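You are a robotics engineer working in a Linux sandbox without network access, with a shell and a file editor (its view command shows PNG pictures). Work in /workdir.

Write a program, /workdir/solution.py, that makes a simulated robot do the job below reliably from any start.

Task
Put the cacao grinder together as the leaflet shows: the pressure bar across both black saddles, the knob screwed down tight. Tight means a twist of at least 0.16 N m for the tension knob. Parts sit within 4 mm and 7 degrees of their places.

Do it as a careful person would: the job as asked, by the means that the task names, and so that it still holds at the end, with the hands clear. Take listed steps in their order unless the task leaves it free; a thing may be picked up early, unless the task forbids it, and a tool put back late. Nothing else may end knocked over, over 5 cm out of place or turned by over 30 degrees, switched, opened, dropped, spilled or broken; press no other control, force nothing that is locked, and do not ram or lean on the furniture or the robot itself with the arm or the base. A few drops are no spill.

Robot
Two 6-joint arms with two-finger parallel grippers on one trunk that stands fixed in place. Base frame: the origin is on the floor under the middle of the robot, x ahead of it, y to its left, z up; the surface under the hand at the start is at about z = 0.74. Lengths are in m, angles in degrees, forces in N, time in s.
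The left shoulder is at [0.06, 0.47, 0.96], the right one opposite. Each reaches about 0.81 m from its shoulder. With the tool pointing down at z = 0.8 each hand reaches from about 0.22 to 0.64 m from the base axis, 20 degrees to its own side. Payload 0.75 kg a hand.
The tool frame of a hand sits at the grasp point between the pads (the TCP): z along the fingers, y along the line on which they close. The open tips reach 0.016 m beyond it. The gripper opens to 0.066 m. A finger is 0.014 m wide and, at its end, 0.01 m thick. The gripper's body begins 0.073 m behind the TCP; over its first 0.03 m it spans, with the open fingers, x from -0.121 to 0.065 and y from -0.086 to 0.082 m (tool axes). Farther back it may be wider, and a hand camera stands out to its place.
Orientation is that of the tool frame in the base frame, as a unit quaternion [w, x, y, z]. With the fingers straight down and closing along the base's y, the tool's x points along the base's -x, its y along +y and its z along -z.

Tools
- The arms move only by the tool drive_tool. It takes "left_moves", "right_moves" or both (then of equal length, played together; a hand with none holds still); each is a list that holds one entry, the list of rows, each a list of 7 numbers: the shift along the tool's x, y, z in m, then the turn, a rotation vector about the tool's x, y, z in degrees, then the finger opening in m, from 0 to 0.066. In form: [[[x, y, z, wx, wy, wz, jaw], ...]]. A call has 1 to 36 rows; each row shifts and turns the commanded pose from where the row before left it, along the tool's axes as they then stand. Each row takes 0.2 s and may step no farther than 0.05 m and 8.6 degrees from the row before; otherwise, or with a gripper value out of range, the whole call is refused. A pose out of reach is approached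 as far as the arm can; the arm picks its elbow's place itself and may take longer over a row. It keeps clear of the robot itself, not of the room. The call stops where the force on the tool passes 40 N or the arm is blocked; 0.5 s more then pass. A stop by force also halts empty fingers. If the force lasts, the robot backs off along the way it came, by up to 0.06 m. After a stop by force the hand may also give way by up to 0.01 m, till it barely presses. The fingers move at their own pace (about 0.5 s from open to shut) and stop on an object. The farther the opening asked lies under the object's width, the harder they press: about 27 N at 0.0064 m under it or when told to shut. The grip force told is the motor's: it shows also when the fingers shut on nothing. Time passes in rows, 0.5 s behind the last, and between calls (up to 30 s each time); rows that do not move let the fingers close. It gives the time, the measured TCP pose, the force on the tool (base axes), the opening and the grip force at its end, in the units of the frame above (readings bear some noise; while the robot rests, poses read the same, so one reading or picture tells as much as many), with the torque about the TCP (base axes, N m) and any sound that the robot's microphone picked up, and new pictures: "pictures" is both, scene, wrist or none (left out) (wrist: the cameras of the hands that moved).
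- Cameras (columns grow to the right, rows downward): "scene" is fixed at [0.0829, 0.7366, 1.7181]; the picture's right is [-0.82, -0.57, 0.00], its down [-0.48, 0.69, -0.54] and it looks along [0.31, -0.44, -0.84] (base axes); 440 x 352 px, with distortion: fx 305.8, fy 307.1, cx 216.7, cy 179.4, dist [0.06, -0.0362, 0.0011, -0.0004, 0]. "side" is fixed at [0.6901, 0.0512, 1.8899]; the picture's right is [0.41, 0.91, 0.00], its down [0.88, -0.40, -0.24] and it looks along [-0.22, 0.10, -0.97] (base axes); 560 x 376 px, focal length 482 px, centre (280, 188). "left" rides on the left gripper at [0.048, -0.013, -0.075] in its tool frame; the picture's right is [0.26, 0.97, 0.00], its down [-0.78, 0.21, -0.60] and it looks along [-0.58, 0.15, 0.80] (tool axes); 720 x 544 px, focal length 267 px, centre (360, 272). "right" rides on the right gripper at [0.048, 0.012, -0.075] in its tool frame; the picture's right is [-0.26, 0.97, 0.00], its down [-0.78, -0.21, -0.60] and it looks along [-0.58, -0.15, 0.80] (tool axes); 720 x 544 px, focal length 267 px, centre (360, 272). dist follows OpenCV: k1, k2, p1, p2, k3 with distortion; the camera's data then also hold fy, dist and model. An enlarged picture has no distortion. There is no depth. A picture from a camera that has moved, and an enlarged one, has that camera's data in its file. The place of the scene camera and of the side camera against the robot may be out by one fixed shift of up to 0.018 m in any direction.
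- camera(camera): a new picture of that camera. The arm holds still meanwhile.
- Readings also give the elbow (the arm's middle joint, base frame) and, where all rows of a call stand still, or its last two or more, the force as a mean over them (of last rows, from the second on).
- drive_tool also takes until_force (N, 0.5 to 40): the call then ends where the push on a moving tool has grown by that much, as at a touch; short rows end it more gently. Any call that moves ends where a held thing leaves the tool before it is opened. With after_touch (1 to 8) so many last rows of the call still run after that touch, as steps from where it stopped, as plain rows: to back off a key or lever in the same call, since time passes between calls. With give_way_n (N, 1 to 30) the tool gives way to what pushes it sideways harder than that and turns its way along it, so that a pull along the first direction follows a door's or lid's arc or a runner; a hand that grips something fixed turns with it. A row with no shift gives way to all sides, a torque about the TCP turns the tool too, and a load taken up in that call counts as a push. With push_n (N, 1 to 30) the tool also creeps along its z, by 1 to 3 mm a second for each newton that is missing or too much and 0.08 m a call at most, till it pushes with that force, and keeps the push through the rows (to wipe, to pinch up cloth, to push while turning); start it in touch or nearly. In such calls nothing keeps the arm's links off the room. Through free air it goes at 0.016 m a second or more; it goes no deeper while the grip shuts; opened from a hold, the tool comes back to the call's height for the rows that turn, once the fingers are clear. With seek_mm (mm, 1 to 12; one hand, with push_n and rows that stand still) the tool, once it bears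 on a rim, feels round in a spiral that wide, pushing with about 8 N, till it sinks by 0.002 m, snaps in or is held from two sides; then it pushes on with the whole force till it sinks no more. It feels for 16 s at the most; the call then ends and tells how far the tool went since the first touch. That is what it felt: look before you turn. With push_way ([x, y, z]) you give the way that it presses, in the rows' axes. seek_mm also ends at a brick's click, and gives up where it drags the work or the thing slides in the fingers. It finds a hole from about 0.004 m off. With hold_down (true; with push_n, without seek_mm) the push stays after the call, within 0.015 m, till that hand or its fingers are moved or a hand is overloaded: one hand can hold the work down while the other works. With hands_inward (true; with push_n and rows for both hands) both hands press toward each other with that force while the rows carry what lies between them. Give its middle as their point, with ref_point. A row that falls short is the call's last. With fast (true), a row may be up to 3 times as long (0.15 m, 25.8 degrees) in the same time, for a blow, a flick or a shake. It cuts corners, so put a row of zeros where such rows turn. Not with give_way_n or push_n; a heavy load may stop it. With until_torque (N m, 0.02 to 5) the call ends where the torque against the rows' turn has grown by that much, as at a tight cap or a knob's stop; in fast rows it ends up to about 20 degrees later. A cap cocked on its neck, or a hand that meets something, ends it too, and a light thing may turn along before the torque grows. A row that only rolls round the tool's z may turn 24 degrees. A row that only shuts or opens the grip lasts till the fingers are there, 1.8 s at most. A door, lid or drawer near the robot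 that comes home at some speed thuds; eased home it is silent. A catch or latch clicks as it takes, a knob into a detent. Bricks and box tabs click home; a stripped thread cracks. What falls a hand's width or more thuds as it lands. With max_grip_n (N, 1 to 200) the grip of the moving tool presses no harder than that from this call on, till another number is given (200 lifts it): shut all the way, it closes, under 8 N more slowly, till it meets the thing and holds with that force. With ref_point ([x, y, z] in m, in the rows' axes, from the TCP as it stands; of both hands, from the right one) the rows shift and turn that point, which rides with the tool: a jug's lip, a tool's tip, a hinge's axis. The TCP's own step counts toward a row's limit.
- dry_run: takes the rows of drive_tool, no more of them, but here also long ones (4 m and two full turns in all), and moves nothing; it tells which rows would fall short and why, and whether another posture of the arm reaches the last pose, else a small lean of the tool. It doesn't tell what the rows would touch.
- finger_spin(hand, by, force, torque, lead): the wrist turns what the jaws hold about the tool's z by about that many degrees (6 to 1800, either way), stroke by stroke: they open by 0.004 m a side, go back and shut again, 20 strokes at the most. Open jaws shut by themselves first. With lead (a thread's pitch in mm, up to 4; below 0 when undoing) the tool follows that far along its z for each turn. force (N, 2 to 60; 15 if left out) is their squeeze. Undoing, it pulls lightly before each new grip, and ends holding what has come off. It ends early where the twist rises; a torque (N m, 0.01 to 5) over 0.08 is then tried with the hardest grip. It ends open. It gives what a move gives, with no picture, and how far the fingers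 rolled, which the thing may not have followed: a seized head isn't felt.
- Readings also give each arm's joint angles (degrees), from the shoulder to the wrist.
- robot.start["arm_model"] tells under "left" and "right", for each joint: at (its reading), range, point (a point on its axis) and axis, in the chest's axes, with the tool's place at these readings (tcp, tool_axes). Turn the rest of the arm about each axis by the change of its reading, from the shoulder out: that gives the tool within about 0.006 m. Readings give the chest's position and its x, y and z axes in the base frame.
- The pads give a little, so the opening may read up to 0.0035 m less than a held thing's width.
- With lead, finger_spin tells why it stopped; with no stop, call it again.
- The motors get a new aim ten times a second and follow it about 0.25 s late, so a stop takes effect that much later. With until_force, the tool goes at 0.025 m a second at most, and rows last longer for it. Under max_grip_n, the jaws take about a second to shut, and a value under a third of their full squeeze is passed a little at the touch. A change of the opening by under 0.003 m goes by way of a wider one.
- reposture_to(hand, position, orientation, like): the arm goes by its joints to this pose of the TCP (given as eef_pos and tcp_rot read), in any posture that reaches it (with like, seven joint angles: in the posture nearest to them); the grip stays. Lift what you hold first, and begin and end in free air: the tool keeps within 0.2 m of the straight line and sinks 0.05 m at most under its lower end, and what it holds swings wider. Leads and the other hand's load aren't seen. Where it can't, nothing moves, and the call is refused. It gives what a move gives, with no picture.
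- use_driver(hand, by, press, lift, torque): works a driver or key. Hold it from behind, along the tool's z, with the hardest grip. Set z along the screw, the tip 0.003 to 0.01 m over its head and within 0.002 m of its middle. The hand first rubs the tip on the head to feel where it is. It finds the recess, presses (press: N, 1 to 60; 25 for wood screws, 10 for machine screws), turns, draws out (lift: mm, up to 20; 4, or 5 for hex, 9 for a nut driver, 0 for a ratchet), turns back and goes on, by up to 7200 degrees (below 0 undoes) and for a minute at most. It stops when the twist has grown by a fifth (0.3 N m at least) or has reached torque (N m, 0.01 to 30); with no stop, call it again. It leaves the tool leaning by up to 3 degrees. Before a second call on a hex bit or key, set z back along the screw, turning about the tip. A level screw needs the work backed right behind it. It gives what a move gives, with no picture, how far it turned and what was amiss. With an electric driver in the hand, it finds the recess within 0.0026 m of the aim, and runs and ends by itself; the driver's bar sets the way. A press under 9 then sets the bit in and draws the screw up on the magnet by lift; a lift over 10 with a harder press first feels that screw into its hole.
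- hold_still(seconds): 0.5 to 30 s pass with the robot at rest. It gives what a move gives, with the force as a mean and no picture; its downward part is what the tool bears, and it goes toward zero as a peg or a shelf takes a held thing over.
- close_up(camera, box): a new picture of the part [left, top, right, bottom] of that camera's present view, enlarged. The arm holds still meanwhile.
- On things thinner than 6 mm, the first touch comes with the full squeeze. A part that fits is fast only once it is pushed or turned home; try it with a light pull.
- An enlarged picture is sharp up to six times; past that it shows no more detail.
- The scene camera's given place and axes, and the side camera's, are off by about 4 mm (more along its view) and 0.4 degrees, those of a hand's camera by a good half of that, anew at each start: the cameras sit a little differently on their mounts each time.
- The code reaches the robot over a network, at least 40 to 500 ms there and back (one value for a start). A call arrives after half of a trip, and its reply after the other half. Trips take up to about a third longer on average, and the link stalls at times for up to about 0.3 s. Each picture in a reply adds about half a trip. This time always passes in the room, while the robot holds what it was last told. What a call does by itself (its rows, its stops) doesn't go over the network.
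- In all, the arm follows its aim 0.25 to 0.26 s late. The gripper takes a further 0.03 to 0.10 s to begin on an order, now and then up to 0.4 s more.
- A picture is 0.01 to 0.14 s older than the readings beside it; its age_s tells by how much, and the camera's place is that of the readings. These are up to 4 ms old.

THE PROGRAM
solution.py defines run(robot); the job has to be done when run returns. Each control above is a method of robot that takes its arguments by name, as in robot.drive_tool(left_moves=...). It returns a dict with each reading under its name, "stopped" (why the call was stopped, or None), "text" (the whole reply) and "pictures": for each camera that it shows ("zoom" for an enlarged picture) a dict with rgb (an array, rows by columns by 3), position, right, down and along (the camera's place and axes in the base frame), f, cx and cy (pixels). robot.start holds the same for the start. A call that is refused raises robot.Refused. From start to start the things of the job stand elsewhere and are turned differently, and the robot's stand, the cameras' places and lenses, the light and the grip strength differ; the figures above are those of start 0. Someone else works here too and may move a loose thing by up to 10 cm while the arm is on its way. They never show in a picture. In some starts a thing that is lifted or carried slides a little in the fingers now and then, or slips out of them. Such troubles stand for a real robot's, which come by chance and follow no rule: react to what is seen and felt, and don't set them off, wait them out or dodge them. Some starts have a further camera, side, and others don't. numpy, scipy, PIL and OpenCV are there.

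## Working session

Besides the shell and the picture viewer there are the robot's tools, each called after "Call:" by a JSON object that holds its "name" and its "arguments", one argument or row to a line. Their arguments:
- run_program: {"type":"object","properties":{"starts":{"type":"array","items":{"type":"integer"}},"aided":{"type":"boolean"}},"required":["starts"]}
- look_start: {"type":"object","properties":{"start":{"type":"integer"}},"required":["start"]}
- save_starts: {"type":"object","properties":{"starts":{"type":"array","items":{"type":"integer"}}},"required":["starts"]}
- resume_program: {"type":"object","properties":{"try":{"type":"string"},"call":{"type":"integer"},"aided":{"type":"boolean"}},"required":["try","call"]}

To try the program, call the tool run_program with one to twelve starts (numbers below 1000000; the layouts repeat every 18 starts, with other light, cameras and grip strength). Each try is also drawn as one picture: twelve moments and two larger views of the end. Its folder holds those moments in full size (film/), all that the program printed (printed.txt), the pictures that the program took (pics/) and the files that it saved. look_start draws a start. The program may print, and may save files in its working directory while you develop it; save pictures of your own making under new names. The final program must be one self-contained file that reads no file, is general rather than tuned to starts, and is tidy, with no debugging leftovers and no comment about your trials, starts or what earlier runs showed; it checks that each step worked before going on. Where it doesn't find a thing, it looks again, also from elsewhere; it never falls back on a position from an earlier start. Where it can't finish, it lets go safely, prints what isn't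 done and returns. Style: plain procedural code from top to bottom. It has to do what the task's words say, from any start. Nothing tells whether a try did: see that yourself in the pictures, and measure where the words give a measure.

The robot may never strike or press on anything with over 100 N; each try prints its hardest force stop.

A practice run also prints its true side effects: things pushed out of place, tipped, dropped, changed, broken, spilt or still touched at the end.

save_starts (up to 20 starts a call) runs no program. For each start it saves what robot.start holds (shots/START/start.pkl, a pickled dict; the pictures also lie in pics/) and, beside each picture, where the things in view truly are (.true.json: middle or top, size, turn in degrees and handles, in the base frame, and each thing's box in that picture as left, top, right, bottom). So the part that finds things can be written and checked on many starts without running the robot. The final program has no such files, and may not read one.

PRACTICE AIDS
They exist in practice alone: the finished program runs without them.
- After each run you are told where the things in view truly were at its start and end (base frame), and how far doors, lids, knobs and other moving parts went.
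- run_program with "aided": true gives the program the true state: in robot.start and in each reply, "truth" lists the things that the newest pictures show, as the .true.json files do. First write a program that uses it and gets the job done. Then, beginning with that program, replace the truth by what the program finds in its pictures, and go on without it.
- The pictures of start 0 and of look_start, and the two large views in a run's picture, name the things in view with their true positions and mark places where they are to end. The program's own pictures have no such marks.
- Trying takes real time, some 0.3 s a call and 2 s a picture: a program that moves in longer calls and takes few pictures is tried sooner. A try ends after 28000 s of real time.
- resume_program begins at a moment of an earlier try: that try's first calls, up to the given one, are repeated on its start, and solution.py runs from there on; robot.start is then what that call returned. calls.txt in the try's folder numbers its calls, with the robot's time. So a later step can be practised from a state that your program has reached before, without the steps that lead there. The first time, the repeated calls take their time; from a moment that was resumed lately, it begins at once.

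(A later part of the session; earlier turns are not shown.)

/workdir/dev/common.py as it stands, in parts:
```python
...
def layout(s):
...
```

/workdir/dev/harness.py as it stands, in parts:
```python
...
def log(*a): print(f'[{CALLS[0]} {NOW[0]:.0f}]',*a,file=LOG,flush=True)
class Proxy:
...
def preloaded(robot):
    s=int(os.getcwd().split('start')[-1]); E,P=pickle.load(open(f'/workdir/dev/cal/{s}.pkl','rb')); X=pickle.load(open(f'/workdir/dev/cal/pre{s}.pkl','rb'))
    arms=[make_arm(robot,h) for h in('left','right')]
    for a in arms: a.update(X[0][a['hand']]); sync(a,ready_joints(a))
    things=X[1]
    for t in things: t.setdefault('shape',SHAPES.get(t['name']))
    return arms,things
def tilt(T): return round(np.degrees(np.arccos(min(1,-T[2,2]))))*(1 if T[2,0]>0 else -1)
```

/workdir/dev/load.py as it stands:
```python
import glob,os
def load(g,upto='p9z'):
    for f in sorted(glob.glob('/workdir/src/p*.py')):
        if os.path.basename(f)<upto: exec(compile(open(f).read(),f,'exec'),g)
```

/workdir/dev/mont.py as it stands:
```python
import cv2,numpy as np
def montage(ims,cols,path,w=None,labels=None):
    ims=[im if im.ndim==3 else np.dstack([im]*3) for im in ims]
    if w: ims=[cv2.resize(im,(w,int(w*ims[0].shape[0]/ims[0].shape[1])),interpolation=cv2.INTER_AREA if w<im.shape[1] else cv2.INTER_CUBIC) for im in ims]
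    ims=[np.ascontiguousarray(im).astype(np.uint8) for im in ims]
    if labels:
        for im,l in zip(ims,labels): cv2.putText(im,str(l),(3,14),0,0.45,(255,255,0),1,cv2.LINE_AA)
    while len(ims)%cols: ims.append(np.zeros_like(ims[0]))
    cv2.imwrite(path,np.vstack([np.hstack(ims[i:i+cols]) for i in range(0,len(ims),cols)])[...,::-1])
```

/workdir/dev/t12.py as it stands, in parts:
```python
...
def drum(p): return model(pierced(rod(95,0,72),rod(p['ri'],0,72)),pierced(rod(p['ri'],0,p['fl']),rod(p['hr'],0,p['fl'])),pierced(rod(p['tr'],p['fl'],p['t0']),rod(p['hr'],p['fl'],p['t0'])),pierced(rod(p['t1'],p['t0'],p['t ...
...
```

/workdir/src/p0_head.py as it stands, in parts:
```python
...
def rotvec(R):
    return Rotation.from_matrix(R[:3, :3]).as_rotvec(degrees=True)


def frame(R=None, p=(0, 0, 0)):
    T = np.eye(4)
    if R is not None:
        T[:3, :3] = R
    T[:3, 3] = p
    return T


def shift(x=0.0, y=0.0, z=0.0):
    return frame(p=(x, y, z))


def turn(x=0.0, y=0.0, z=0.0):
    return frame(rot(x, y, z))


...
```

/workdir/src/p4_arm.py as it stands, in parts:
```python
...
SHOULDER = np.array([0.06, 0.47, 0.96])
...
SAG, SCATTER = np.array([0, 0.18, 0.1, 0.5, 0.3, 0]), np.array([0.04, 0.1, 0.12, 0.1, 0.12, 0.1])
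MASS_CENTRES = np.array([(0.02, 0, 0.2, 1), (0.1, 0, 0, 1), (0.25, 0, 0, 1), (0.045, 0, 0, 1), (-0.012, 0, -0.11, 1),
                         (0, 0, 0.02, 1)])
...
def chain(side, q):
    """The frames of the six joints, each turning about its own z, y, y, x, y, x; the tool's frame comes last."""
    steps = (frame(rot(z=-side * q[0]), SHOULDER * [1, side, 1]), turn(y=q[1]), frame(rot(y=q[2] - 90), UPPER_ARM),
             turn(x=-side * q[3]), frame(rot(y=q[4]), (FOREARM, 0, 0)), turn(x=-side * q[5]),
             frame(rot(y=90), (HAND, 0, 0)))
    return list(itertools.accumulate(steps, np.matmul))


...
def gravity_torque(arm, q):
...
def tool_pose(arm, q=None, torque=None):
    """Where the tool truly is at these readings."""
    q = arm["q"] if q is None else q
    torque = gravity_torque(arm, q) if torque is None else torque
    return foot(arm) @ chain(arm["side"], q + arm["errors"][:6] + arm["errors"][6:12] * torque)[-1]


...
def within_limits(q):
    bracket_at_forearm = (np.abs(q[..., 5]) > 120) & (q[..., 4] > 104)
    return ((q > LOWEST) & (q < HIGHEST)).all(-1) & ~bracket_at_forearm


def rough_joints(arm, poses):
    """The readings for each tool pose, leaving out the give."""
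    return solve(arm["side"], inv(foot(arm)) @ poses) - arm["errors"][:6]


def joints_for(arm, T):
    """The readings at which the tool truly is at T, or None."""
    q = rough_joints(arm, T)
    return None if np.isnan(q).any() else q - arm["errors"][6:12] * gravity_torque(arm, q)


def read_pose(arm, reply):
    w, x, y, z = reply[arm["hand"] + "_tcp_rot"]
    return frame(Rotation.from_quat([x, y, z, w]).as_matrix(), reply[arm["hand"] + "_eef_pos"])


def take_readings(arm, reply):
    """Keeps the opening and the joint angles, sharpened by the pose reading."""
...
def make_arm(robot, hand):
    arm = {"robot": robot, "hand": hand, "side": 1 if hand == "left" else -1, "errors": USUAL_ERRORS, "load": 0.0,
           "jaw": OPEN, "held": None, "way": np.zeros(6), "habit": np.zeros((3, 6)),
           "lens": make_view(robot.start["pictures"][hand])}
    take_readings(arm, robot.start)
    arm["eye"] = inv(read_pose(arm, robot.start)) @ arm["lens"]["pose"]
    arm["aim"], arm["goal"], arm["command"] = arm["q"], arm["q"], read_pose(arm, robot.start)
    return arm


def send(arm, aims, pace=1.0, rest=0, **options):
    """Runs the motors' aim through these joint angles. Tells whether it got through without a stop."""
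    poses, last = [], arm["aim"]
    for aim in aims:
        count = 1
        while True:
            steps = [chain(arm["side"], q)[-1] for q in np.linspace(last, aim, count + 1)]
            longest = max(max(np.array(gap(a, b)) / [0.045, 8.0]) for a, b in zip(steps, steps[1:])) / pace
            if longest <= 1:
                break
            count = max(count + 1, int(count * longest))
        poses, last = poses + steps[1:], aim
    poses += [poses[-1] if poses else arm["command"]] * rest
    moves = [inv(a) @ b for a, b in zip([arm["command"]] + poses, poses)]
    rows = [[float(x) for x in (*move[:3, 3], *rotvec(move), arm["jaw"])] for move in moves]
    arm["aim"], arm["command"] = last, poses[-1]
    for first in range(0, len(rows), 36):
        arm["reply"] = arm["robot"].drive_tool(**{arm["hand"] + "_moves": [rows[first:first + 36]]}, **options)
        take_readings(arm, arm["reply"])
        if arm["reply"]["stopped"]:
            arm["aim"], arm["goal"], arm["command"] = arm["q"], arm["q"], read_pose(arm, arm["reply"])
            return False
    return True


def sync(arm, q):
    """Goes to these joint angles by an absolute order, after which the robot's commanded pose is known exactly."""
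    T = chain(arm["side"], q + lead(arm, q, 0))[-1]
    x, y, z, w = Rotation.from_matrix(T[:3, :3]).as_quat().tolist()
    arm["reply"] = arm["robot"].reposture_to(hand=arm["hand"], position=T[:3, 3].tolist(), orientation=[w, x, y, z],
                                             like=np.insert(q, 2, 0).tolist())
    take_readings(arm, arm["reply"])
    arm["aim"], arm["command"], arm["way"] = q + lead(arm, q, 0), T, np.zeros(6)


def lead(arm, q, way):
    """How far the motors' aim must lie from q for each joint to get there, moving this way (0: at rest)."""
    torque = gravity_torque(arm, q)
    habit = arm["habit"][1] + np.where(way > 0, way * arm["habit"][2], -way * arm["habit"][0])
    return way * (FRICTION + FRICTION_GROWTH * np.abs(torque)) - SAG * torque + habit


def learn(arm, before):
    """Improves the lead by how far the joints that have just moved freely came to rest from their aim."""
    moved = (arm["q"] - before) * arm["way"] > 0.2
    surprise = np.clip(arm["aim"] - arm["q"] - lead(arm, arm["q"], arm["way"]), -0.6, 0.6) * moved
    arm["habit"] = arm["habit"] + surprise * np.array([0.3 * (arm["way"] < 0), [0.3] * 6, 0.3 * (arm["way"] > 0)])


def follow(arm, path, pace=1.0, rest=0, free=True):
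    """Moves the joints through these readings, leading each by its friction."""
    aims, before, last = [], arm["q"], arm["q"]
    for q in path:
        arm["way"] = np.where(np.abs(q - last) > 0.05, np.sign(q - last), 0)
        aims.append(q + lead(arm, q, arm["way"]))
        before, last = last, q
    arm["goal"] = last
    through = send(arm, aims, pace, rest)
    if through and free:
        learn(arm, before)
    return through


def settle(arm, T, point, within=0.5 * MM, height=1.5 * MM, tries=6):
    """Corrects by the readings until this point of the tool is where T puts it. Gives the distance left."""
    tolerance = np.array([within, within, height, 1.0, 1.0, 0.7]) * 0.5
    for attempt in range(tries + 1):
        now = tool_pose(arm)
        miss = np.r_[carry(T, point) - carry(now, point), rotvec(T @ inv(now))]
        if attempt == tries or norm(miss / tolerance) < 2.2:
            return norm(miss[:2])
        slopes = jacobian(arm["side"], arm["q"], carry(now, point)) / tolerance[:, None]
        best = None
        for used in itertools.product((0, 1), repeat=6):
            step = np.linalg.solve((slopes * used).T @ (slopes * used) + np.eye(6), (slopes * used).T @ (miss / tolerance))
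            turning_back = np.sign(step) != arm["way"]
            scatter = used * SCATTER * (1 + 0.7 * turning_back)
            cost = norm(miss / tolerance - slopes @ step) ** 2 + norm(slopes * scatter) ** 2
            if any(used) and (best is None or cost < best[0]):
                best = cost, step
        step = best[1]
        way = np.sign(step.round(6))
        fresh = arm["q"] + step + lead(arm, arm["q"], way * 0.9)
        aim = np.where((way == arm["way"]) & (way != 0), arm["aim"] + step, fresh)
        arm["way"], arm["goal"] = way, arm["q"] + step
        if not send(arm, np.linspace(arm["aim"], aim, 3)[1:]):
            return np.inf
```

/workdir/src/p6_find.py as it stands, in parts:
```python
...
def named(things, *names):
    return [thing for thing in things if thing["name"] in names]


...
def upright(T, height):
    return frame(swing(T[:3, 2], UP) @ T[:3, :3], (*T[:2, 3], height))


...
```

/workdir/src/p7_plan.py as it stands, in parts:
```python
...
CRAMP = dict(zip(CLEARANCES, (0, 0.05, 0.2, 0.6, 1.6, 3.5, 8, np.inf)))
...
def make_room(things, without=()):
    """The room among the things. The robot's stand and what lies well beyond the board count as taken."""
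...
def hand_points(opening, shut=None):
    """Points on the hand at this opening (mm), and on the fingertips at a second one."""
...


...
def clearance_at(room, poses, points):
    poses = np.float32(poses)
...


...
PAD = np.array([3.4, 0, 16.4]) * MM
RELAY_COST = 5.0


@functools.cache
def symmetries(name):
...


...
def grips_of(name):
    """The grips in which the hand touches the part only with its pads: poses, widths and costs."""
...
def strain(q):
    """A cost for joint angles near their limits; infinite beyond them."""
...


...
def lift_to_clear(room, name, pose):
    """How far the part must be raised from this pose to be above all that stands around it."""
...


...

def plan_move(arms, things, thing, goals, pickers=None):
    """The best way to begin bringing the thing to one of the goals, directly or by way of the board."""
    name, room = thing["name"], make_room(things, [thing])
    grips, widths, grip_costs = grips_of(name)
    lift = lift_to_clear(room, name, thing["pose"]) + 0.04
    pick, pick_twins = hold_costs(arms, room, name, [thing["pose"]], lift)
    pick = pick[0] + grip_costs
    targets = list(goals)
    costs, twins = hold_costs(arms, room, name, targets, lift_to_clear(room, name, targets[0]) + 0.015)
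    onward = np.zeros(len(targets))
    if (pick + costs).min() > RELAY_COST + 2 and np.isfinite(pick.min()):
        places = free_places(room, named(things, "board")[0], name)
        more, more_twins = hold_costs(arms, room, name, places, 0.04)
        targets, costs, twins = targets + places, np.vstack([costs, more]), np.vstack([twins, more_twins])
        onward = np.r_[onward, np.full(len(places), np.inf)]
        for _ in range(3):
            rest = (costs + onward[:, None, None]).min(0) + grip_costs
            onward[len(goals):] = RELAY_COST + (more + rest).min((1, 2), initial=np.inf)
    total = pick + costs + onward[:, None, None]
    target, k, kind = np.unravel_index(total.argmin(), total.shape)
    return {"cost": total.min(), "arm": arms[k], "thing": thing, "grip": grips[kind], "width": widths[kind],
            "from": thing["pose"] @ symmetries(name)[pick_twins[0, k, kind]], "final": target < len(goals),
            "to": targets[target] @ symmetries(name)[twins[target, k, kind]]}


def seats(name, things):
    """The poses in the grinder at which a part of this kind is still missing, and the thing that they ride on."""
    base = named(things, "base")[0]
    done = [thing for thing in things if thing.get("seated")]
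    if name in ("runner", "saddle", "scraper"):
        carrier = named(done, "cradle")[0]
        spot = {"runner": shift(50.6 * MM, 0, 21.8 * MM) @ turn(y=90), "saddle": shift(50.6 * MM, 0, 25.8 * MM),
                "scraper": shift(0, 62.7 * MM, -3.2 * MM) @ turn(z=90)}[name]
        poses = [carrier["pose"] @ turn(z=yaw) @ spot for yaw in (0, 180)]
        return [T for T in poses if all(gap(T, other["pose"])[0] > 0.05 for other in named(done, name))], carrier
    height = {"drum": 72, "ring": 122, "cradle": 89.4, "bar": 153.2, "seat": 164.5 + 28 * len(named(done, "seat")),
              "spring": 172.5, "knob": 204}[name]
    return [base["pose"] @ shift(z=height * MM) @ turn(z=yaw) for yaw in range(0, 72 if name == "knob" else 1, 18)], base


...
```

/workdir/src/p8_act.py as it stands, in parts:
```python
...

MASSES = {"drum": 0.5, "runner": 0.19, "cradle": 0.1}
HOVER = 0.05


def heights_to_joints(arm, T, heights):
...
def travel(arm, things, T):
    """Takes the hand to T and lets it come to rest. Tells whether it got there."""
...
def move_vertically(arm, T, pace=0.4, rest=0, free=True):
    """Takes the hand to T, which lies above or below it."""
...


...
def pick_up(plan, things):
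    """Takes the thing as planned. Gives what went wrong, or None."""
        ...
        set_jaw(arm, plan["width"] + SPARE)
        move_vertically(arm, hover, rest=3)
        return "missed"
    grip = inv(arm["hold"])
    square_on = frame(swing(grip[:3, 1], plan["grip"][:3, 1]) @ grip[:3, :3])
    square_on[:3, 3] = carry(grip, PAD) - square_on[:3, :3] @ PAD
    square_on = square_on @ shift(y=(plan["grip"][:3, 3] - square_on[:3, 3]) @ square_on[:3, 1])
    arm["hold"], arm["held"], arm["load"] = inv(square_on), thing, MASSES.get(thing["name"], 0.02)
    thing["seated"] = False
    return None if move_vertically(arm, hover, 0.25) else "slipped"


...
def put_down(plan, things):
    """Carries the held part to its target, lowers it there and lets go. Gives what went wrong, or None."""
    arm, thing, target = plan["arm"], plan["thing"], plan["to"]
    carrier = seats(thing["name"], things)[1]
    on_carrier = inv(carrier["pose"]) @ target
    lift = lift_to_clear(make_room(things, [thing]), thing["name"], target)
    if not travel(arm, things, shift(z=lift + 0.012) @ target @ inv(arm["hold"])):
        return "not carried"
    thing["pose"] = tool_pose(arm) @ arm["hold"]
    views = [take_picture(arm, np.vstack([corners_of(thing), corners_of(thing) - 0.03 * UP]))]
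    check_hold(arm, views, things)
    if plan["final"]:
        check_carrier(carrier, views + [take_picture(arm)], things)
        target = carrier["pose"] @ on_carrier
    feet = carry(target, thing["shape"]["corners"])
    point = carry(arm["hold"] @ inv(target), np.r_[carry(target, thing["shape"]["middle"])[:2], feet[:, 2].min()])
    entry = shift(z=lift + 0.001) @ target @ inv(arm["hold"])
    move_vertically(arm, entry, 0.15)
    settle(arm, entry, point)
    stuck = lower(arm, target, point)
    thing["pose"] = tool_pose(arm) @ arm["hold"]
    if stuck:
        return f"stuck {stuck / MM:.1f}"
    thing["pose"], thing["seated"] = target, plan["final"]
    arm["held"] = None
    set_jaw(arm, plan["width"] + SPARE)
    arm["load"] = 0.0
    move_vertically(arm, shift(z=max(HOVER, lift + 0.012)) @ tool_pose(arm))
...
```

```bash
cd /workdir/runs/014_start13; grep -v "refit\|settle" log.txt | cut -d' ' -f3-
```

```text
  travel left True [ 0.1 -1.1  4.5] [ 0.  -0.3 -0.3] q [ -6.   9. 116.  11.  43. -26.]
at r 0.394 z 0.877 q [  9.6 116.8  42.4] lag [ 0.1  -0.08 -0.37] tau [-1.44 -1.41 -0.2 ] g [5. 3.] 2
1 -4 r 0.397 z 0.891 q [  7.6 116.8  42.3] lag [-1.85 -0.13 -0.26] tau [ 1.01 -1.33 -1.03] g [4.9 3.1] 14
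1 -3 r 0.399 z 0.911 q [  4.6 116.9  42.2] lag [-1.9  -0.22 -0.19] tau [ 1.15 -0.94 -0.73] g [4.7 3.2] 15
1 5 r 0.397 z 0.89 q [  7.7 116.8  42.2] lag [ 0.05 -0.14 -0.21] tau [-1.22 -0.84 -0.07] g [4.9 3.1] 2
1 2 r 0.394 z 0.874 q [  9.9 116.8  42.2] lag [-0.21 -0.13 -0.2 ] tau [-0.56  0.62  0.65] g [5. 3.] 3
2 -4 r 0.417 z 0.893 q [ 10.1 113.1  42.2] lag [-0.33 -0.45 -0.19] tau [0.77 3.48 1.78] g [5.2 3.1] 6
2 4 r 0.394 z 0.874 q [ 10.1 116.6  42.3] lag [-0.36  0.06 -0.26] tau [-1.14 -1.74 -0.52] g [5. 3.] 3
at r 0.494 z 0.876 q [25.7 91.4 51.5] lag [-0.27 -0.77  0.04] tau [1.23 3.96 2.1 ] g [6.8 3.3] 8
1 -4 r 0.498 z 0.896 q [23.6 91.1 51.7] lag [-2.18 -0.47 -0.14] tau [ 1.96  0.39 -0.52] g [6.7 3.4] 22
1 -3 r 0.501 z 0.922 q [20.7 91.1 51.7] lag [-2.23 -0.48 -0.16] tau [ 1.74 -0.46 -0.95] g [6.5 3.5] 23
1 5 r 0.5 z 0.895 q [23.8 91.  51.4] lag [-0.35 -0.39  0.17] tau [-0.78  0.28  0.65] g [6.7 3.4] 6
1 2 r 0.496 z 0.877 q [25.9 91.  51.6] lag [-0.42 -0.38 -0.08] tau [0.09 2.12 1.21] g [6.8 3.3] 7
2 -4 r 0.516 z 0.896 q [26.1 87.4 51.6] lag [-0.62 -0.77 -0.08] tau [1.02 3.63 2.28] g [6.9 3.4] 11
2 4 r 0.498 z 0.877 q [26.  90.7 51.5] lag [-0.6  -0.1   0.06] tau [-1.69 -2.   -0.67] g [6.8 3.3] 6
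at r 0.594 z 0.875 q [45.6 55.9 66.8] lag [-0.52 -0.89  0.15] tau [2.43 5.01 3.41] g [8.5 3.6] 12
1 -4 r 0.596 z 0.894 q [44.  55.6 67.2] lag [-2.87 -0.58 -0.28] tau [ 3.17  1.71 -0.02] g [8.5 3.7] 34
1 -3 r 0.6 z 0.929 q [40.8 55.5 67.3] lag [-2.65 -0.42 -0.33] tau [ 1.23 -1.31 -1.69] g [8.3 3.7] 31
1 5 r 0.599 z 0.902 q [43.4 55.4 67. ] lag [-0.27 -0.34 -0.04] tau [-1.29 -0.35  0.4 ] g [8.5 3.7] 6
1 2 r 0.596 z 0.879 q [45.6 55.2 67.3] lag [-0.52 -0.16 -0.32] tau [-0.01  1.8   1.77] g [8.6 3.6] 8
2 -4 r 0.611 z 0.899 q [46.  51.2 67.6] lag [-0.91 -0.15 -0.63] tau [2.35 4.65 3.28] g [8.6 3.7] 12
2 4 r 0.599 z 0.881 q [45.9 54.4 67.4] lag [-0.8   0.65 -0.44] tau [-1.96 -1.78 -0.84] g [8.6 3.6] 5
  travel left True [ 1.3  1.6 -5.7] [-0.1  0.6 -0.2] q [ -7.  13. 117.  12.  39. -28.]
   vert z 824.0 [-0.3  0.8  0.8] F [1.6, 0.1, 3.8] w 40.8 lag [ 0.1  0.1  0.5  0.5 -1.  -0.3]
   vert z 809.0 [0.9 0.8 0.3] F [2.8, 0.5, 4.7] w 40.8 lag [ 0.2 -0.   0.4  0.2 -0.9  0.1]
  jaw 0 31.3 33.0
LOADED
   vert z 878.4 [ -6.    1.  -12.9] F [0.7, -0.6, -19.6] w 31.3 lag [ 0.  -3.5 -1.   0.4 -0.2 -0.1]
at r 0.394 z 0.869 q [ 11.4 115.8  43.4] lag [-3.34 -0.88 -0.86] tau [7.34 5.21 0.89] g [5.1 3. ] 31
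1 -4 r 0.4 z 0.897 q [  7.2 115.8  43.2] lag [-3.23 -0.88 -0.66] tau [ 6.12  2.52 -0.55] g [4.9 3.1] 30
1 -3 r 0.403 z 0.919 q [  4.1 115.9  43.1] lag [-3.04 -0.95 -0.57] tau [ 5.46  1.22 -1.12] g [4.7 3.3] 29
1 5 r 0.4 z 0.899 q [  7.1 115.8  43.2] lag [-1.04 -0.86 -0.67] tau [4.75 6.85 2.55] g [4.9 3.2] 15
1 2 r 0.399 z 0.885 q [  9.1 115.7  43.2] lag [-1.04 -0.77 -0.65] tau [3.79 4.82 1.9 ] g [5.  3.1] 14
2 -4 r 0.419 z 0.902 q [  9.2 112.3  43.2] lag [-1.2  -1.38 -0.69] tau [5.45 7.2  2.77] g [5.2 3.2] 21
2 4 r 0.401 z 0.887 q [  9.2 115.3  43.2] lag [-1.17 -0.35 -0.63] tau [ 2.44  1.   -0.03] g [5.  3.1] 12
at r 0.441 z 0.867 q [ 18.6 104.9  46.7] lag [-0.88 -1.87  0.47] tau [5.19 7.03 2.53] g [5.9 3.1] 20
1 -4 r 0.443 z 0.88 q [ 17.3 104.3  47.7] lag [-3.55 -1.28 -0.55] tau [7.9  4.48 0.14] g [5.9 3.2] 38
1 -3 r 0.447 z 0.903 q [ 14.4 104.2  47.7] lag [-3.67 -1.19 -0.55] tau [7.72 4.43 0.23] g [5.7 3.3] 38
1 5 r 0.446 z 0.884 q [ 17.  103.9  47.7] lag [-1.27 -0.86 -0.53] tau [4.9  6.4  2.59] g [5.9 3.2] 17
1 2 r 0.444 z 0.871 q [ 18.7 103.8  47.6] lag [-0.99 -0.84 -0.43] tau [3.83 3.94 1.22] g [6.  3.1] 15
2 -4 r 0.464 z 0.888 q [ 18.9 100.4  47.6] lag [-1.14 -1.42 -0.46] tau [5.65 7.44 2.9 ] g [6.1 3.3] 21
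2 4 r 0.447 z 0.872 q [ 18.9 103.4  47.5] lag [-1.15 -0.44 -0.35] tau [ 2.62  1.24 -0.14] g [6.  3.1] 13
at r 0.49 z 0.867 q [26.7 91.3 52.5] lag [-0.93 -1.69 -0.25] tau [6.17 7.84 3.04] g [6.8 3.3] 21
1 -4 r 0.493 z 0.878 q [25.7 91.  52.6] lag [-3.92 -1.38 -0.35] tau [ 7.71  2.99 -0.6 ] g [6.8 3.3] 44
1 -3 r 0.497 z 0.902 q [23.  90.9 52.6] lag [-4.19 -1.31 -0.39] tau [ 8.26  4.08 -0.14] g [6.6 3.4] 46
1 5 r 0.496 z 0.886 q [24.8 90.8 52.5] lag [-1.   -1.24 -0.22] tau [4.01 4.   1.27] g [6.7 3.3] 18
1 2 r 0.493 z 0.871 q [26.6 90.8 52.5] lag [-0.83 -1.21 -0.27] tau [4.21 4.24 1.47] g [6.8 3.3] 17
2 -4 r 0.512 z 0.887 q [27.  87.2 52.8] lag [-1.21 -1.61 -0.59] tau [6.42 7.62 3.22] g [7.  3.4] 24
2 4 r 0.496 z 0.871 q [27.  90.1 52.6] lag [-1.24 -0.47 -0.39] tau [ 3.06  1.41 -0.11] g [6.9 3.3] 15
at r 0.539 z 0.866 q [35.6 76.  58.8] lag [-0.93 -2.07  0.01] tau [6.68 8.09 3.45] g [7.7 3.4] 24
1 -4 r 0.54 z 0.866 q [35.8 75.7 58.9] lag [-5.08 -1.78 -0.08] tau [ 9.67  2.98 -1.58] g [7.7 3.4] 61
STOPPED drive_tool stopped in row 5 (left hand): the arm was blocked; the commanded pose is now the measured one
1 -3 r 0.54 z 0.865 q [36.1 75.2 59.6] lag [0. 0. 0.] tau [12.41  2.06 -3.27] g [7.7 3.4] 0
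STOPPED drive_tool stopped in row 4 (left hand): the force on the tool passed its limit at 40 N (the readings are from after the stop); the commanded pose is now the measured one
   vert z 813.4 [ 3.8 -1.  -3.2] F [5.2, 1.7, -13.8] w 31.3 lag [-0.2 -1.8  0.2 -0.1  0.5  0.3]
  jaw 50.0 50.3 0.1
```

```bash
cd /workdir
cat > solution.py <<'EOF'
import sys; sys.path.insert(0,'/workdir/dev')
from load import load; load(globals()); exec(open('/workdir/dev/harness.py').read())
def run(robot):
    robot=Proxy(robot); arms,things=preloaded(robot); a=arms[0]
    G,W,C=grips_of('drum'); log([tilt(g) for g in G],C)
    C[:]=[0 if tilt(g)==-30 else 9 for g in G]
    p=plan_move(arms,things,named(things,'drum')[0],seats('drum',things)[0])
    real=globals()['move_vertically']
    def mv(arm,T,*x,**k):
        if arm['held']: return True
        return real(arm,T,*x,**k)
    globals()['move_vertically']=mv
    def show(tag):
        r=a['reply']; P=tool_pose(a); log(tag,'r',round(norm(P[:2,3]-SHOULDER[:2]),3),'z',round(P[2,3],3),'q',a['q'][1:].round(1),'lag',(a['aim']-a['q'])[1:].round(2),'g',gravity_torque({**a,'load':.93},a['q'])[1:5].round(1),round(gap(a['command'],read_pose(a,r))[0]*1000))
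    pick_up(p,things); a['load']=1.2; T0=tool_pose(a); log('LOADED',tilt(T0))
    real(a,shift(z=0.07)@T0,0.2); show('up')
    def pose(r,z,heading,yaw=0):
        h0=np.degrees(np.arctan2(T0[1,2],T0[0,2]))
        return frame(rot(z=heading-h0+yaw)@T0[:3,:3],(*(SHOULDER[:2]+r*np.array([np.cos(np.radians(heading)),np.sin(np.radians(heading))])),z))
    for r,z,h,y in((.38,.95,0,0),(.38,1.06,0,0),(.42,1.06,-25,0),(.5,1.06,-25,0),(.5,1.06,-25,60),(.5,1.06,-25,0),(.54,1.06,-25,0),(.57,1.06,-25,0),(.62,1.06,-25,0)):
        if not follow(a,[joints_for(a,pose(r,z,h,y))],0.4,free=False): break
        show('at')
        if r>.4:
            for j,d in((2,-4),(2,4),(4,-3),(4,3))+(((1,-5),(1,5)) if r<.6 else ()):
                ok=send(a,[a['aim']+np.eye(6)[j]*d],0.3,rest=1); show(f'{j} {d}')
EOF
```

```text
(no output)
```

Call:
{"name": "run_program", "arguments": {
  "starts": [13],
  "aided": true
}}

```text
start 13: the program ran to its end; ended at 98 s after 59 calls; force stops 0; side effects: mill drum is still touched; mill drum does not stay where it was left; picture: runs/015_start13/film.png
truly, at the start (base frame, m): grinder base middle [0.467, 0.265, 0.858], turned -90.0 degrees; grinder drum middle [0.451, 0.489, 0.79], turned 175.0 degrees; thrust ring middle [0.315, 0.441, 0.758], turned 176.0 degrees; runner cradle middle [0.479, 0.033, 0.783], turned -177.0 degrees; stone runner middle [0.301, 0.671, 0.78], turned 49.0 degrees; runner saddle middle [0.361, 0.099, 0.773], turned -46.0 degrees; drum scraper middle [0.519, -0.162, 0.757], turned -64.0 degrees; spring seat middle [0.288, 0.167, 0.758], turned 176.0 degrees; stone runner middle [0.393, 0.667, 0.78], turned 39.0 degrees; runner saddle middle [0.395, -0.093, 0.773], turned -6.0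 degrees; drum scraper middle [0.569, -0.177, 0.779], turned 150.0 degrees; spring seat middle [0.299, 0.215, 0.758], turned -159.0 degrees; pressure bar middle [0.316, -0.084, 0.759], turned -78.0 degrees; pressure spring middle [0.288, 0.091, 0.764], turned 125.0 degrees; tension knob middle [0.604, 0.192, 0.766], turned -9.0 degrees; green cutting board middle [0.427, 0.265, 0.747], turned -90.0 degrees
truly, at the end (base frame, m): grinder base middle [0.467, 0.265, 0.858], turned -90.0 degrees; grinder drum middle [0.624, 0.207, 1.042], turned -164.0 degrees; thrust ring middle [0.315, 0.441, 0.758], turned 176.0 degrees; runner cradle middle [0.479, 0.033, 0.783], turned -177.0 degrees; stone runner middle [0.301, 0.671, 0.78], turned 49.0 degrees; runner saddle middle [0.361, 0.099, 0.773], turned -46.0 degrees; drum scraper middle [0.519, -0.162, 0.757], turned -64.0 degrees; spring seat middle [0.288, 0.167, 0.758], turned 176.0 degrees; stone runner middle [0.393, 0.667, 0.78], turned 39.0 degrees; runner saddle middle [0.395, -0.093, 0.773], turned -6.0 degrees; drum scraper middle [0.569, -0.177, 0.779], turned 150.0 degrees; spring seat middle [0.299, 0.215, 0.758], turned -159.0 degrees; pressure bar middle [0.316, -0.084, 0.759], turned -78.0 degrees; pressure spring middle [0.288, 0.091, 0.764], turned 125.0 degrees; tension knob middle [0.604, 0.192, 0.766], turned -9.0 degrees; grinder leaflet middle [0.798, 0.182, 0.873], turned -94.0 degrees
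```

```bash
cd /workdir/runs/015_start13; grep -v "refit\|settle" log.txt | cut -d' ' -f3- | tr -s ' '
```

```text
[-45, -30, -15, -15, 0, 0, 15, 15, 30, 30, 45] [0. 0.15 0.15 0. 0.15 0. 0.15 0. 0.15 0. 0.15]
 travel left True [ 1.8 -3.4 4.9] [ 0.1 -0.5 -0.3] q [-16. 13. 121. 46. 42. -94.]
 vert z 823.6 [-1.5 -1.6 0.1] F [2.0, 0.3, 5.6] w 41.3 lag [-0.2 0.3 -0. 0.5 -0.3 -0.9]
 vert z 808.6 [-0.6 0.7 -0.8] F [1.9, 1.2, 4.7] w 41.3 lag [ 0.1 0.1 0. 0.6 -0.1 -0.5]
 jaw 0 31.9 33.2
LOADED -29
 vert z 875.9 [-1.3 -1. -4.1] F [0.3, 0.4, -20.2] w 31.9 lag [-0.2 -3.5 -1.1 0.6 0.3 -0.4]
up r 0.389 z 0.872 q [ 10.9 120.2 42.6 43.9 -88. ] lag [-3.5 -1.09 0.64 0.28 -0.41] g [ 8.4 5.3 -1. -0.1] 32
at r 0.381 z 0.95 q [ -6.8 124.5 2.7 34.6 1.7] lag [-3.19 -0.26 -0.43 -0.69 0.41] g [ 7.3 6.8 -0.1 1.3] 25
at r 0.379 z 1.057 q [-13.4 109.2 2.3 56.9 1.9] lag [-3.12 -1.49 -0.1 -0.42 0.3 ] g [ 7. 7.5 -0.1 1.3] 32
at r 0.417 z 1.054 q [ -6. 102. 3. 57.3 1.5] lag [-0.66 -1.88 -0.16 -0.85 0.42] g [ 8.1 7.4 -0.1 1.2] 21
2 -4 r 0.432 z 1.08 q [-5.9 98.1 3.1 56.9 1.6] lag [-0.85 -2.04 -0.2 -0.46 0.31] g [ 8.3 7.6 -0.1 1.4] 23
2 4 r 0.423 z 1.06 q [ -5.6 100.8 2.8 56.9 1.9] lag [-1.08 -0.75 0.05 -0.51 0.02] g [ 8.2 7.5 -0.1 1.3] 14
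4 -3 r 0.431 z 1.063 q [ -5.6 100.9 3. 54.4 1.7] lag [-1.11 -0.82 -0.16 -0.94 0.23] g [ 8.3 7.6 -0.1 1.4] 16
4 3 r 0.424 z 1.059 q [ -5.6 100.9 2.9 56.6 1.7] lag [-1.1 -0.86 -0.05 -0.19 0.24] g [ 8.2 7.5 -0.1 1.3] 15
1 -5 r 0.416 z 1.078 q [ -8.5 101.2 3.1 57. 1.5] lag [-3.17 -1.1 -0.24 -0.56 0.41] g [ 7.9 7.6 -0.1 1.4] 32
1 5 r 0.421 z 1.059 q [ -6. 101.3 3.1 57. 1.5] lag [-0.7 -1.23 -0.24 -0.52 0.42] g [ 8.1 7.5 -0.1 1.3] 15
at r 0.498 z 1.054 q [ 9. 83.7 2.3 60.4 2.1] lag [-0.89 -2.07 0.07 -0.32 -0.03] g [10.4 7.5 -0.1 1.2] 23
2 -4 r 0.511 z 1.082 q [ 9.3 79.2 2.3 60.9 2.2] lag [-1.17 -1.59 0.04 -0.88 -0.14] g [10.6 7.6 -0.1 1.4] 24
2 4 r 0.502 z 1.06 q [ 9.4 82.4 2.4 60.7 2.2] lag [-1.22 -0.76 -0.06 -0.63 -0.16] g [10.4 7.5 -0.1 1.3] 17
4 -3 r 0.509 z 1.063 q [ 9.4 82.4 2.4 58.1 2. ] lag [-1.26 -0.83 -0.07 -1.05 0.04] g [10.5 7.6 -0.1 1.4] 19
4 3 r 0.502 z 1.059 q [ 9.4 82.5 2.4 60.3 2.1] lag [-1.26 -0.91 -0.06 -0.25 -0.03] g [10.5 7.5 -0.1 1.3] 18
1 -5 r 0.497 z 1.074 q [ 7.5 82.6 2.4 60.7 2. ] lag [-4.37 -0.99 -0.05 -0.63 0.02] g [10.2 7.6 -0.1 1.3] 46
1 5 r 0.501 z 1.058 q [ 9.4 82.6 2.3 60.6 2.1] lag [-1.21 -1.02 0.03 -0.56 -0.05] g [10.4 7.5 -0.1 1.3] 19
at r 0.5 z 1.054 q [ 21.1 66.4 -25.1 84.9 73.8] lag [-1.34 -1.47 -1.33 0.15 0.28] g [11.1 6.6 1.2 0.3] 22
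2 -4 r 0.51 z 1.08 q [ 21.3 61.5 -25.1 85.8 73.6] lag [-1.55 -0.58 -1.33 -0.78 0.5 ] g [11.3 6.7 1.2 0.5] 20
2 4 r 0.501 z 1.057 q [ 21.3 65.4 -25.3 85.6 73.8] lag [-1.55 -0.52 -1.17 -0.62 0.33] g [11.2 6.6 1.2 0.3] 18
4 -3 r 0.51 z 1.057 q [ 21.3 65.7 -25.2 82.5 74. ] lag [-1.58 -0.78 -1.24 -0.44 0.09] g [11.3 6.7 1.2 0.5] 21
4 3 r 0.502 z 1.055 q [ 21.3 65.8 -25.3 85. 74.1] lag [-1.58 -0.87 -1.17 0.05 0.01] g [11.2 6.6 1.2 0.4] 21
1 -5 r 0.499 z 1.058 q [ 21. 65.7 -25.2 85.6 73.9] lag [-6.21 -0.82 -1.22 -0.6 0.21] g [11.1 6.6 1.2 0.3] 60
1 5 r 0.501 z 1.06 q [ 20.9 65.6 -25.3 85.3 74.2] lag [-1.18 -0.72 -1.12 -0.29 -0.08] g [11.1 6.6 1.2 0.4] 16
at r 0.5 z 1.058 q [ 9.2 82.8 2.5 60.6 1.7] lag [-4.09 -0.4 0.29 -1.08 -0.37] g [10.4 7.5 -0.1 1.3] 40
2 -4 r 0.509 z 1.08 q [ 9. 79.9 2.9 60.5 1.4] lag [-3.92 -1.51 -0.08 -0.98 -0.06] g [10.5 7.6 -0.1 1.4] 47
2 4 r 0.499 z 1.058 q [ 8.8 83.3 2.9 60.2 1.3] lag [-3.73 -0.9 -0.11 -0.66 0.04] g [10.4 7.5 -0.1 1.3] 40
4 -3 r 0.506 z 1.063 q [ 8.8 83.4 2.9 57.7 1.2] lag [-3.68 -0.94 -0.11 -1.18 0.13] g [10.5 7.6 -0.1 1.4] 41
4 3 r 0.499 z 1.06 q [ 8.7 83.4 2.8 59.9 1.3] lag [-3.62 -0.95 -0.03 -0.39 0.02] g [10.4 7.5 -0.1 1.3] 39
1 -5 r 0.49 z 1.097 q [ 4.2 83.5 3.1 60.1 0.9] lag [-4.11 -1.07 -0.32 -0.58 0.43] g [ 9.9 7.7 -0.1 1.4] 44
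1 5 r 0.494 z 1.079 q [ 6.4 83.4 2.8 60.3 1. ] lag [-1.3 -0.98 -0.04 -0.77 0.34] g [10.1 7.6 -0.1 1.4] 20
at r 0.539 z 1.053 q [17.5 71.8 2.6 63.9 1.7] lag [-1.37 -1.72 -0.28 -0.47 0.39] g [11.6 7.5 -0.1 1.2] 26
2 -4 r 0.55 z 1.078 q [17.7 67.8 2.4 64.2 1.8] lag [-1.6 -1.69 -0.1 -0.71 0.33] g [11.7 7.6 -0.1 1.4] 29
2 4 r 0.541 z 1.057 q [17.7 70.8 2.4 64.2 1.8] lag [-1.6 -0.73 -0.1 -0.73 0.29] g [11.6 7.5 -0.1 1.3] 22
4 -3 r 0.55 z 1.061 q [17.7 70.9 2.3 61.3 1.8] lag [-1.61 -0.81 -0. -0.86 0.3 ] g [11.7 7.6 -0.1 1.4] 23
4 3 r 0.542 z 1.056 q [17.8 70.9 2.4 64.1 1.9] lag [-1.65 -0.8 -0.07 -0.62 0.18] g [11.6 7.5 -0.1 1.3] 22
1 -5 r 0.541 z 1.056 q [17.7 71. 2.2 64.2 1.9] lag [-6.58 -0.88 0.08 -0.71 0.18] g [11.6 7.5 -0.1 1.3] 70
1 5 r 0.541 z 1.057 q [17.7 70.8 2.4 64.4 2. ] lag [-1.6 -0.73 -0.06 -0.94 0.15] g [11.6 7.5 -0.1 1.2] 22
at r 0.57 z 1.055 q [24.6 60.5 2.4 68.2 2. ] lag [-1.83 -0.75 -0.15 -1.12 0.14] g [12.5 7.4 -0.1 1.2] 25
2 -4 r 0.58 z 1.079 q [24.8 56.7 2.4 68.2 2. ] lag [-2.05 -0.94 -0.11 -1.11 0.14] g [12.6 7.5 -0.1 1.4] 29
2 4 r 0.572 z 1.055 q [24.8 60.1 2.4 68.1 2. ] lag [-2.04 -0.38 -0.13 -1.05 0.14] g [12.5 7.5 -0.1 1.2] 25
4 -3 r 0.58 z 1.058 q [24.8 60.4 2.5 65.3 2. ] lag [-2.04 -0.65 -0.2 -1.23 0.19] g [12.6 7.6 -0.1 1.3] 27
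4 3 r 0.572 z 1.054 q [24.8 60.4 2.3 67.6 2. ] lag [-2.03 -0.69 -0.05 -0.54 0.15] g [12.5 7.5 -0.1 1.3] 26
1 -5 r 0.571 z 1.056 q [24.8 60. 2.4 68.6 2. ] lag [-7.02 -0.25 -0.11 -1.5 0.17] g [12.5 7.4 -0.1 1.2] 74
1 5 r 0.572 z 1.057 q [24.8 59.8 2.6 68.4 2. ] lag [-2.05 -0.07 -0.29 -1.33 0.17] g [12.5 7.5 -0.1 1.2] 23
at r 0.62 z 1.055 q [39.4 35.4 2.2 78.4 2.2] lag [-1.88 -0.85 0.05 -1. 0.07] g [13.9 7.3 -0.1 1.2] 28
2 -4 r 0.627 z 1.077 q [39.7 31.7 2.3 78.1 2.2] lag [-2.23 -1.17 -0.02 -0.7 0.03] g [14. 7.3 -0.1 1.4] 34
2 4 r 0.621 z 1.054 q [39.5 35.4 2.2 78.1 2.3] lag [-2.02 -0.9 0.04 -0.65 -0.07] g [14. 7.3 -0.1 1.2] 29
4 -3 r 0.629 z 1.058 q [39.6 35.5 2.2 75.2 2.4] lag [-2.08 -0.95 0.06 -0.79 -0.16] g [14.1 7.4 -0.1 1.4] 31
4 3 r 0.621 z 1.055 q [39.7 34.8 2.1 78.5 2.4] lag [-2.21 -0.25 0.15 -1.1 -0.14] g [14. 7.3 -0.1 1.2] 27
```

```bash
cd /workdir
python3 - <<'EOF'
s=open('src/p4_arm.py').read()
s=s.replace('''MASS_CENTRES =''','''LOAD_SAG, SHOULDER_LIFT = np.array([0, 0.16, 0.14, 0.5, 0.25, 0.3]), 10.4
MASS_CENTRES =''',1)
s=s.replace('''    torque = gravity_torque(arm, q)
    habit =''','''    torque = gravity_torque(arm, q)
    sag = SAG * torque + (LOAD_SAG * (torque - gravity_torque({**arm, "load": 0.0}, q)) if arm["load"] > 0.05 else 0)
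    habit =''')
s=s.replace('''np.abs(torque)) - SAG * torque + habit''','''np.abs(torque)) - sag + habit''')
s=s.replace('''def learn(arm''','''def overloaded(arm, q):
    """Whether the shoulder can only hold or lower the arm here, but not raise it."""
    return gravity_torque(arm, q)[1] > SHOULDER_LIFT


def learn(arm''')
s=s.replace('''            arm["aim"], arm["goal"], arm["command"] = arm["q"], arm["q"], read_pose(arm, arm["reply"])
            return False
''','''            arm["stop"] = arm["reply"]["stopped"]
            sync(arm, arm["q"])
            return False
''')
s=s.replace('''    arm["reply"] = arm["robot"].reposture_to(hand=arm["hand"], position=T[:3, 3].tolist(), orientation=[w, x, y, z],
                                             like=np.insert(q, 2, 0).tolist())
    take_readings(arm, arm["reply"])
    arm["aim"], arm["command"], arm["way"] = q + lead(arm, q, 0), T, np.zeros(6)
''','''    try:
        arm["reply"] = arm["robot"].reposture_to(hand=arm["hand"], position=T[:3, 3].tolist(), orientation=[w, x, y, z],
                                                 like=np.insert(q, 2, 0).tolist())
        take_readings(arm, arm["reply"])
        arm["aim"], arm["command"] = q + lead(arm, q, 0), T
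    except arm["robot"].Refused:
        arm["aim"], arm["command"] = arm["q"], chain(arm["side"], arm["q"])[-1]
    arm["way"] = np.zeros(6)
''')
s=s.replace('''def settle(arm, T, point, within=0.5 * MM, height=1.5 * MM, tries=6):''','''def settle(arm, T, point, within=0.5 * MM, height=1.5 * MM, tries=6, yaw=0.7):''')
s=s.replace('''height, 1.0, 1.0, 0.7]) * 0.5''','''height, 1.0, 1.0, yaw]) * 0.5''')
s=s.replace('''        best = None
        for used in itertools.product((0, 1), repeat=6):''','''        best, heavy = None, overloaded(arm, arm["q"])
        for used in itertools.product((0, 1), repeat=6):''')
s=s.replace('''            if any(used) and (best is None or cost < best[0]):''','''            if any(used) and not (heavy and step[1] < 0) and (best is None or cost < best[0]):''')
s=s.replace('''    arm["goal"] = last
''','').replace('''arm["aim"], arm["goal"], arm["command"] = arm["q"], arm["q"], read_pose(arm, robot.start)''','''arm["aim"], arm["command"] = arm["q"], read_pose(arm, robot.start)''').replace('''arm["way"], arm["goal"] = way, arm["q"] + step''','''arm["way"] = way''')
open('src/p4_arm.py','w').write(s)

s=open('src/p7_plan.py').read()
s=s.replace('''def seats(name''','''def heavy_route(arm, room, start, goal, hold):
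    """Joint angles that carry the drum up from start and over the goal, and the drum's pose there; or None.

    The shoulder can't raise the drum far out. There the elbow lifts alone, and the slanting hand swings round the
    drum's axis to make up for the wrist's outward arc."""
    arm = {**arm, "load": MASSES["drum"]}
    top = np.r_[goal[:2, 3], goal[2, 3] + lift_to_clear(room, "drum", goal) + 0.02]
    corner = np.r_[start[:2, 3], top[2]]
    places = np.vstack([np.linspace(start[:3, 3], corner, 22), np.linspace(corner, top, 12)[1:]])
    slant = (start @ inv(hold))[:3, 2]
    way = np.sign(np.cross(start[:3, 3] - SHOULDER * [1, arm["side"], 1], slant)[2]) or 1
    turns = np.array([frame(rot(z=way * yaw) @ start[:3, :3]) for yaw in np.arange(0, 180, 0.5)])
    path, index = [], 0
    for place in places:
        joints = rough_joints(arm, frame(p=place) @ turns @ inv(hold))
        if path and overloaded(arm, path[-1]):
            index += np.argmax(joints[index:, 1] > shoulder - 0.05)
            if not joints[index, 1] > shoulder - 0.05:
                return None
        if not within_limits(joints[index]):
            return None
        shoulder = joints[index, 1]
        path.append(joints_for(arm, frame(p=place) @ turns[index] @ inv(hold)))
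    return path, frame(p=top) @ turns[index]


def plan_drum(arms, things, drum, goal):
    """The grip in which the drum is easiest to carry to the goal."""
    room, best = make_room(things, [drum]), {"cost": np.inf, "thing": drum}
    for arm, (grip, width, cost), twin in itertools.product(arms, zip(*grips_of("drum")), symmetries("drum")):
        start = drum["pose"] @ twin
        if 10 < np.degrees(np.arccos(-grip[2, 2])) < 35 and within_limits(rough_joints(arm, start @ grip)):
            found = heavy_route(arm, room, start, goal, inv(grip))
            if found:
                path, end = np.array(found[0]), frame(found[1][:3, :3], goal[:3, 3])
                cost_here = cost + max(strain(path).max(), strain(rough_joints(arm, end @ grip))) + 3 * (1 + grip[2, 2])
                cost_here += np.abs(np.diff(path, axis=0)).sum(0)[3:].sum() / 150 + np.abs(np.diff(path, axis=0)).max() / 10
                cost_here += CRAMP[clearance_at(room, [start @ grip, end @ grip], hand_points(41)).min()]
                if cost_here < best["cost"]:
                    best = {"cost": cost_here, "arm": arm, "thing": drum, "grip": grip, "width": width, "from": start,
                            "final": True, "to": end}
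    return best


def seats(name''')
s=s.replace('''    name, room = thing["name"], make_room(things, [thing])
    grips, widths''','''    if thing["name"] == "drum":
        return plan_drum(arms, things, thing, goals[0])
    name, room = thing["name"], make_room(things, [thing])
    grips, widths''').replace(", goals, pickers=None)",", goals)")
s=s.replace('''RELAY_COST = 5.0
''','''RELAY_COST = 5.0
MASSES = {"drum": 0.93, "runner": 0.19, "cradle": 0.1}
''')
open('src/p7_plan.py','w').write(s)
s=open('src/p8_act.py').read()
s=s.replace('''MASSES = {"drum": 0.5, "runner": 0.19, "cradle": 0.1}
''','')
s=s.replace('''    thing["seated"] = False
    return None if move_vertically(arm, hover, 0.25) else "slipped"''','''    thing["seated"] = False
    return None if thing["name"] == "drum" or move_vertically(arm, hover, 0.25) else "slipped"''')
s=s.replace('''    lift = lift_to_clear(make_room(things, [thing]), thing["name"], target)
    if not travel(arm, things, shift(z=lift + 0.012) @ target @ inv(arm["hold"])):
        return "not carried"
''','''    room = make_room(things, [thing])
    lift = lift_to_clear(room, thing["name"], target)
    if thing["name"] == "drum":
        found = heavy_route(arm, room, tool_pose(arm) @ arm["hold"], target, arm["hold"])
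        if not found or not follow(arm, found[0], 0.6, rest=3):
            return "not carried"
        target = frame(upright(found[1], 0)[:3, :3], target[:3, 3])
    elif not travel(arm, things, shift(z=lift + 0.012) @ target @ inv(arm["hold"])):
        return "not carried"
    on_carrier = inv(carrier["pose"]) @ target
''').replace('''    on_carrier = inv(carrier["pose"]) @ target
    room =''','''    room =''')
s=s.replace('''    settle(arm, entry, point)
''','''    settle(arm, entry, point, yaw=8 if thing["name"] in ROUND else 0.7)
    if thing["name"] in ROUND:
        target = target @ turn(z=rotvec(inv(target) @ tool_pose(arm) @ arm["hold"])[2])
''').replace('''HOVER = 0.05
''','''HOVER = 0.05
ROUND = ("drum", "ring", "seat", "spring", "knob")
''').replace('''    if plan["final"]:
        check_carrier''','''    if plan["final"] and thing["name"] != "drum":
        check_carrier''')
open('src/p8_act.py','w').write(s)
EOF
cat > dev/g3.py <<'EOF'
from common import *
def tilt(T): return round(np.degrees(np.arccos(min(1,-T[2,2]))))*(1 if T[2,0]>0 else -1)
for s in map(int,sys.argv[1:]):
    arms,things=layout(s); t0=time.time(); d=named(things,'drum')[0]; g=seats('drum',things)[0]
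    p=plan_move(arms,things,d,g)
    if not np.isfinite(p['cost']): print(s,'FAIL'); continue
    path,_=heavy_route(p['arm'],make_room(things,[d]),p['from'],g[0],inv(p['grip']))
    print(s,round(time.time()-t0,1),round(p['cost'],1),tilt(p['grip']),path[0].round(),path[21].round(),path[-1].round(),np.abs(np.diff(path,axis=0)).max().round())
EOF
cd dev; python3 g3.py $(seq 0 17)
```

```text
0 6.9 2.2 30 [-22.  38.  90.  39.  46.  94.] [-23.  40.  49.  30.  98.  85.] [  7.  40.  48.  27. 107.  69.] 4.0
1 7.2 2.3 30 [ -9.  32. 102.  42.  39.  86.] [-11.  33.  60.  26.  99.  70.] [23. 40. 47. 27. 92. 92.] 5.0
2 6.8 2.0 30 [-10.  39.  89.  42.  48.  87.] [-10.  40.  47.  32. 100.  79.] [ 16.  41.  45.  33. 101.  78.] 4.0
3 6.8 1.8 -15 [  4.  29. 101.  19.  51. -92.] [  4.  14.  85.  14.  81. -82.] [ 33.  25.  68.  10.  80. -51.] 3.0
4 6.9 2.1 30 [-10.  38.  91.  33.  42.  89.] [-11.  39.  50.  23.  95.  80.] [ 19.  40.  49.  22. 100.  72.] 4.0
5 6.9 2.3 30 [-8. 34. 98. 40. 49. 82.] [ -8.  35.  57.  26. 104.  70.] [18. 38. 50. 29. 97. 88.] 4.0
6 7.4 2.2 30 [-19.  33. 101.  42.  45.  74.] [-18.  33.  60.  26. 101.  60.] [ 10.  35.  58.  27. 100.  65.] 4.0
7 6.1 2.8 30 [-15.  35.  95.  39.  28. 115.] [-20.  36.  54.  33.  86.  92.] [ 13.  47.  34.  29.  82. 118.] 7.0
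8 6.4 2.7 30 [-24.  35.  96.  34.  28. 117.] [-29.  36.  55.  27.  89.  91.] [  9.  37.  53.  23. 105.  62.] 6.0
9 7.0 2.1 30 [-1. 36. 95. 39. 40. 90.] [-2. 37. 53. 27. 95. 77.] [22. 39. 49. 28. 91. 89.] 4.0
10 7.0 2.4 30 [-4. 34. 98. 43. 40. 89.] [-4. 35. 57. 29. 96. 76.] [ 28.  46.  37.  30.  92. 102.] 6.0
11 7.0 2.7 -30 [ -5.  27. 109.  49.  37. -94.] [ -5.   9.  96.  31.  62. -69.] [ 39.  21.  78.  11.  53. -16.] 5.0
12 5.8 2.7 30 [-16.  38.  89.  36.  39. 107.] [-19.  39.  49.  29.  92.  93.] [  9.  40.  47.  25. 110.  62.] 5.0
13 8.3 1.6 -15 [  -8.   31.   98.   12.   66. -147.] [  -8.   16.   82.   11.   96. -142.] [  20.   25.   68.   16.   95. -114.] 3.0
14 5.4 2.2 30 [-22.  45.  79.  38.  50.  93.] [-23.  46.  38.  32.  98.  89.] [ 10.  48.  34.  31. 104.  82.] 4.0
15 7.0 2.3 30 [-14.  38.  90.  33.  57.  69.] [-12.  39.  50.  23. 107.  59.] [ 20.  44.  40.  26. 104.  75.] 4.0
16 6.0 2.0 30 [-16.  43.  80.  34.  53.  82.] [-16.  44.  39.  27. 102.  79.] [ 12.  46.  36.  28. 102.  82.] 4.0
17 6.9 2.1 30 [-3. 41. 84. 36. 58. 77.] [ -2.  42.  44.  27. 107.  71.] [ 24.  48.  34.  30. 103.  88.] 4.0
```

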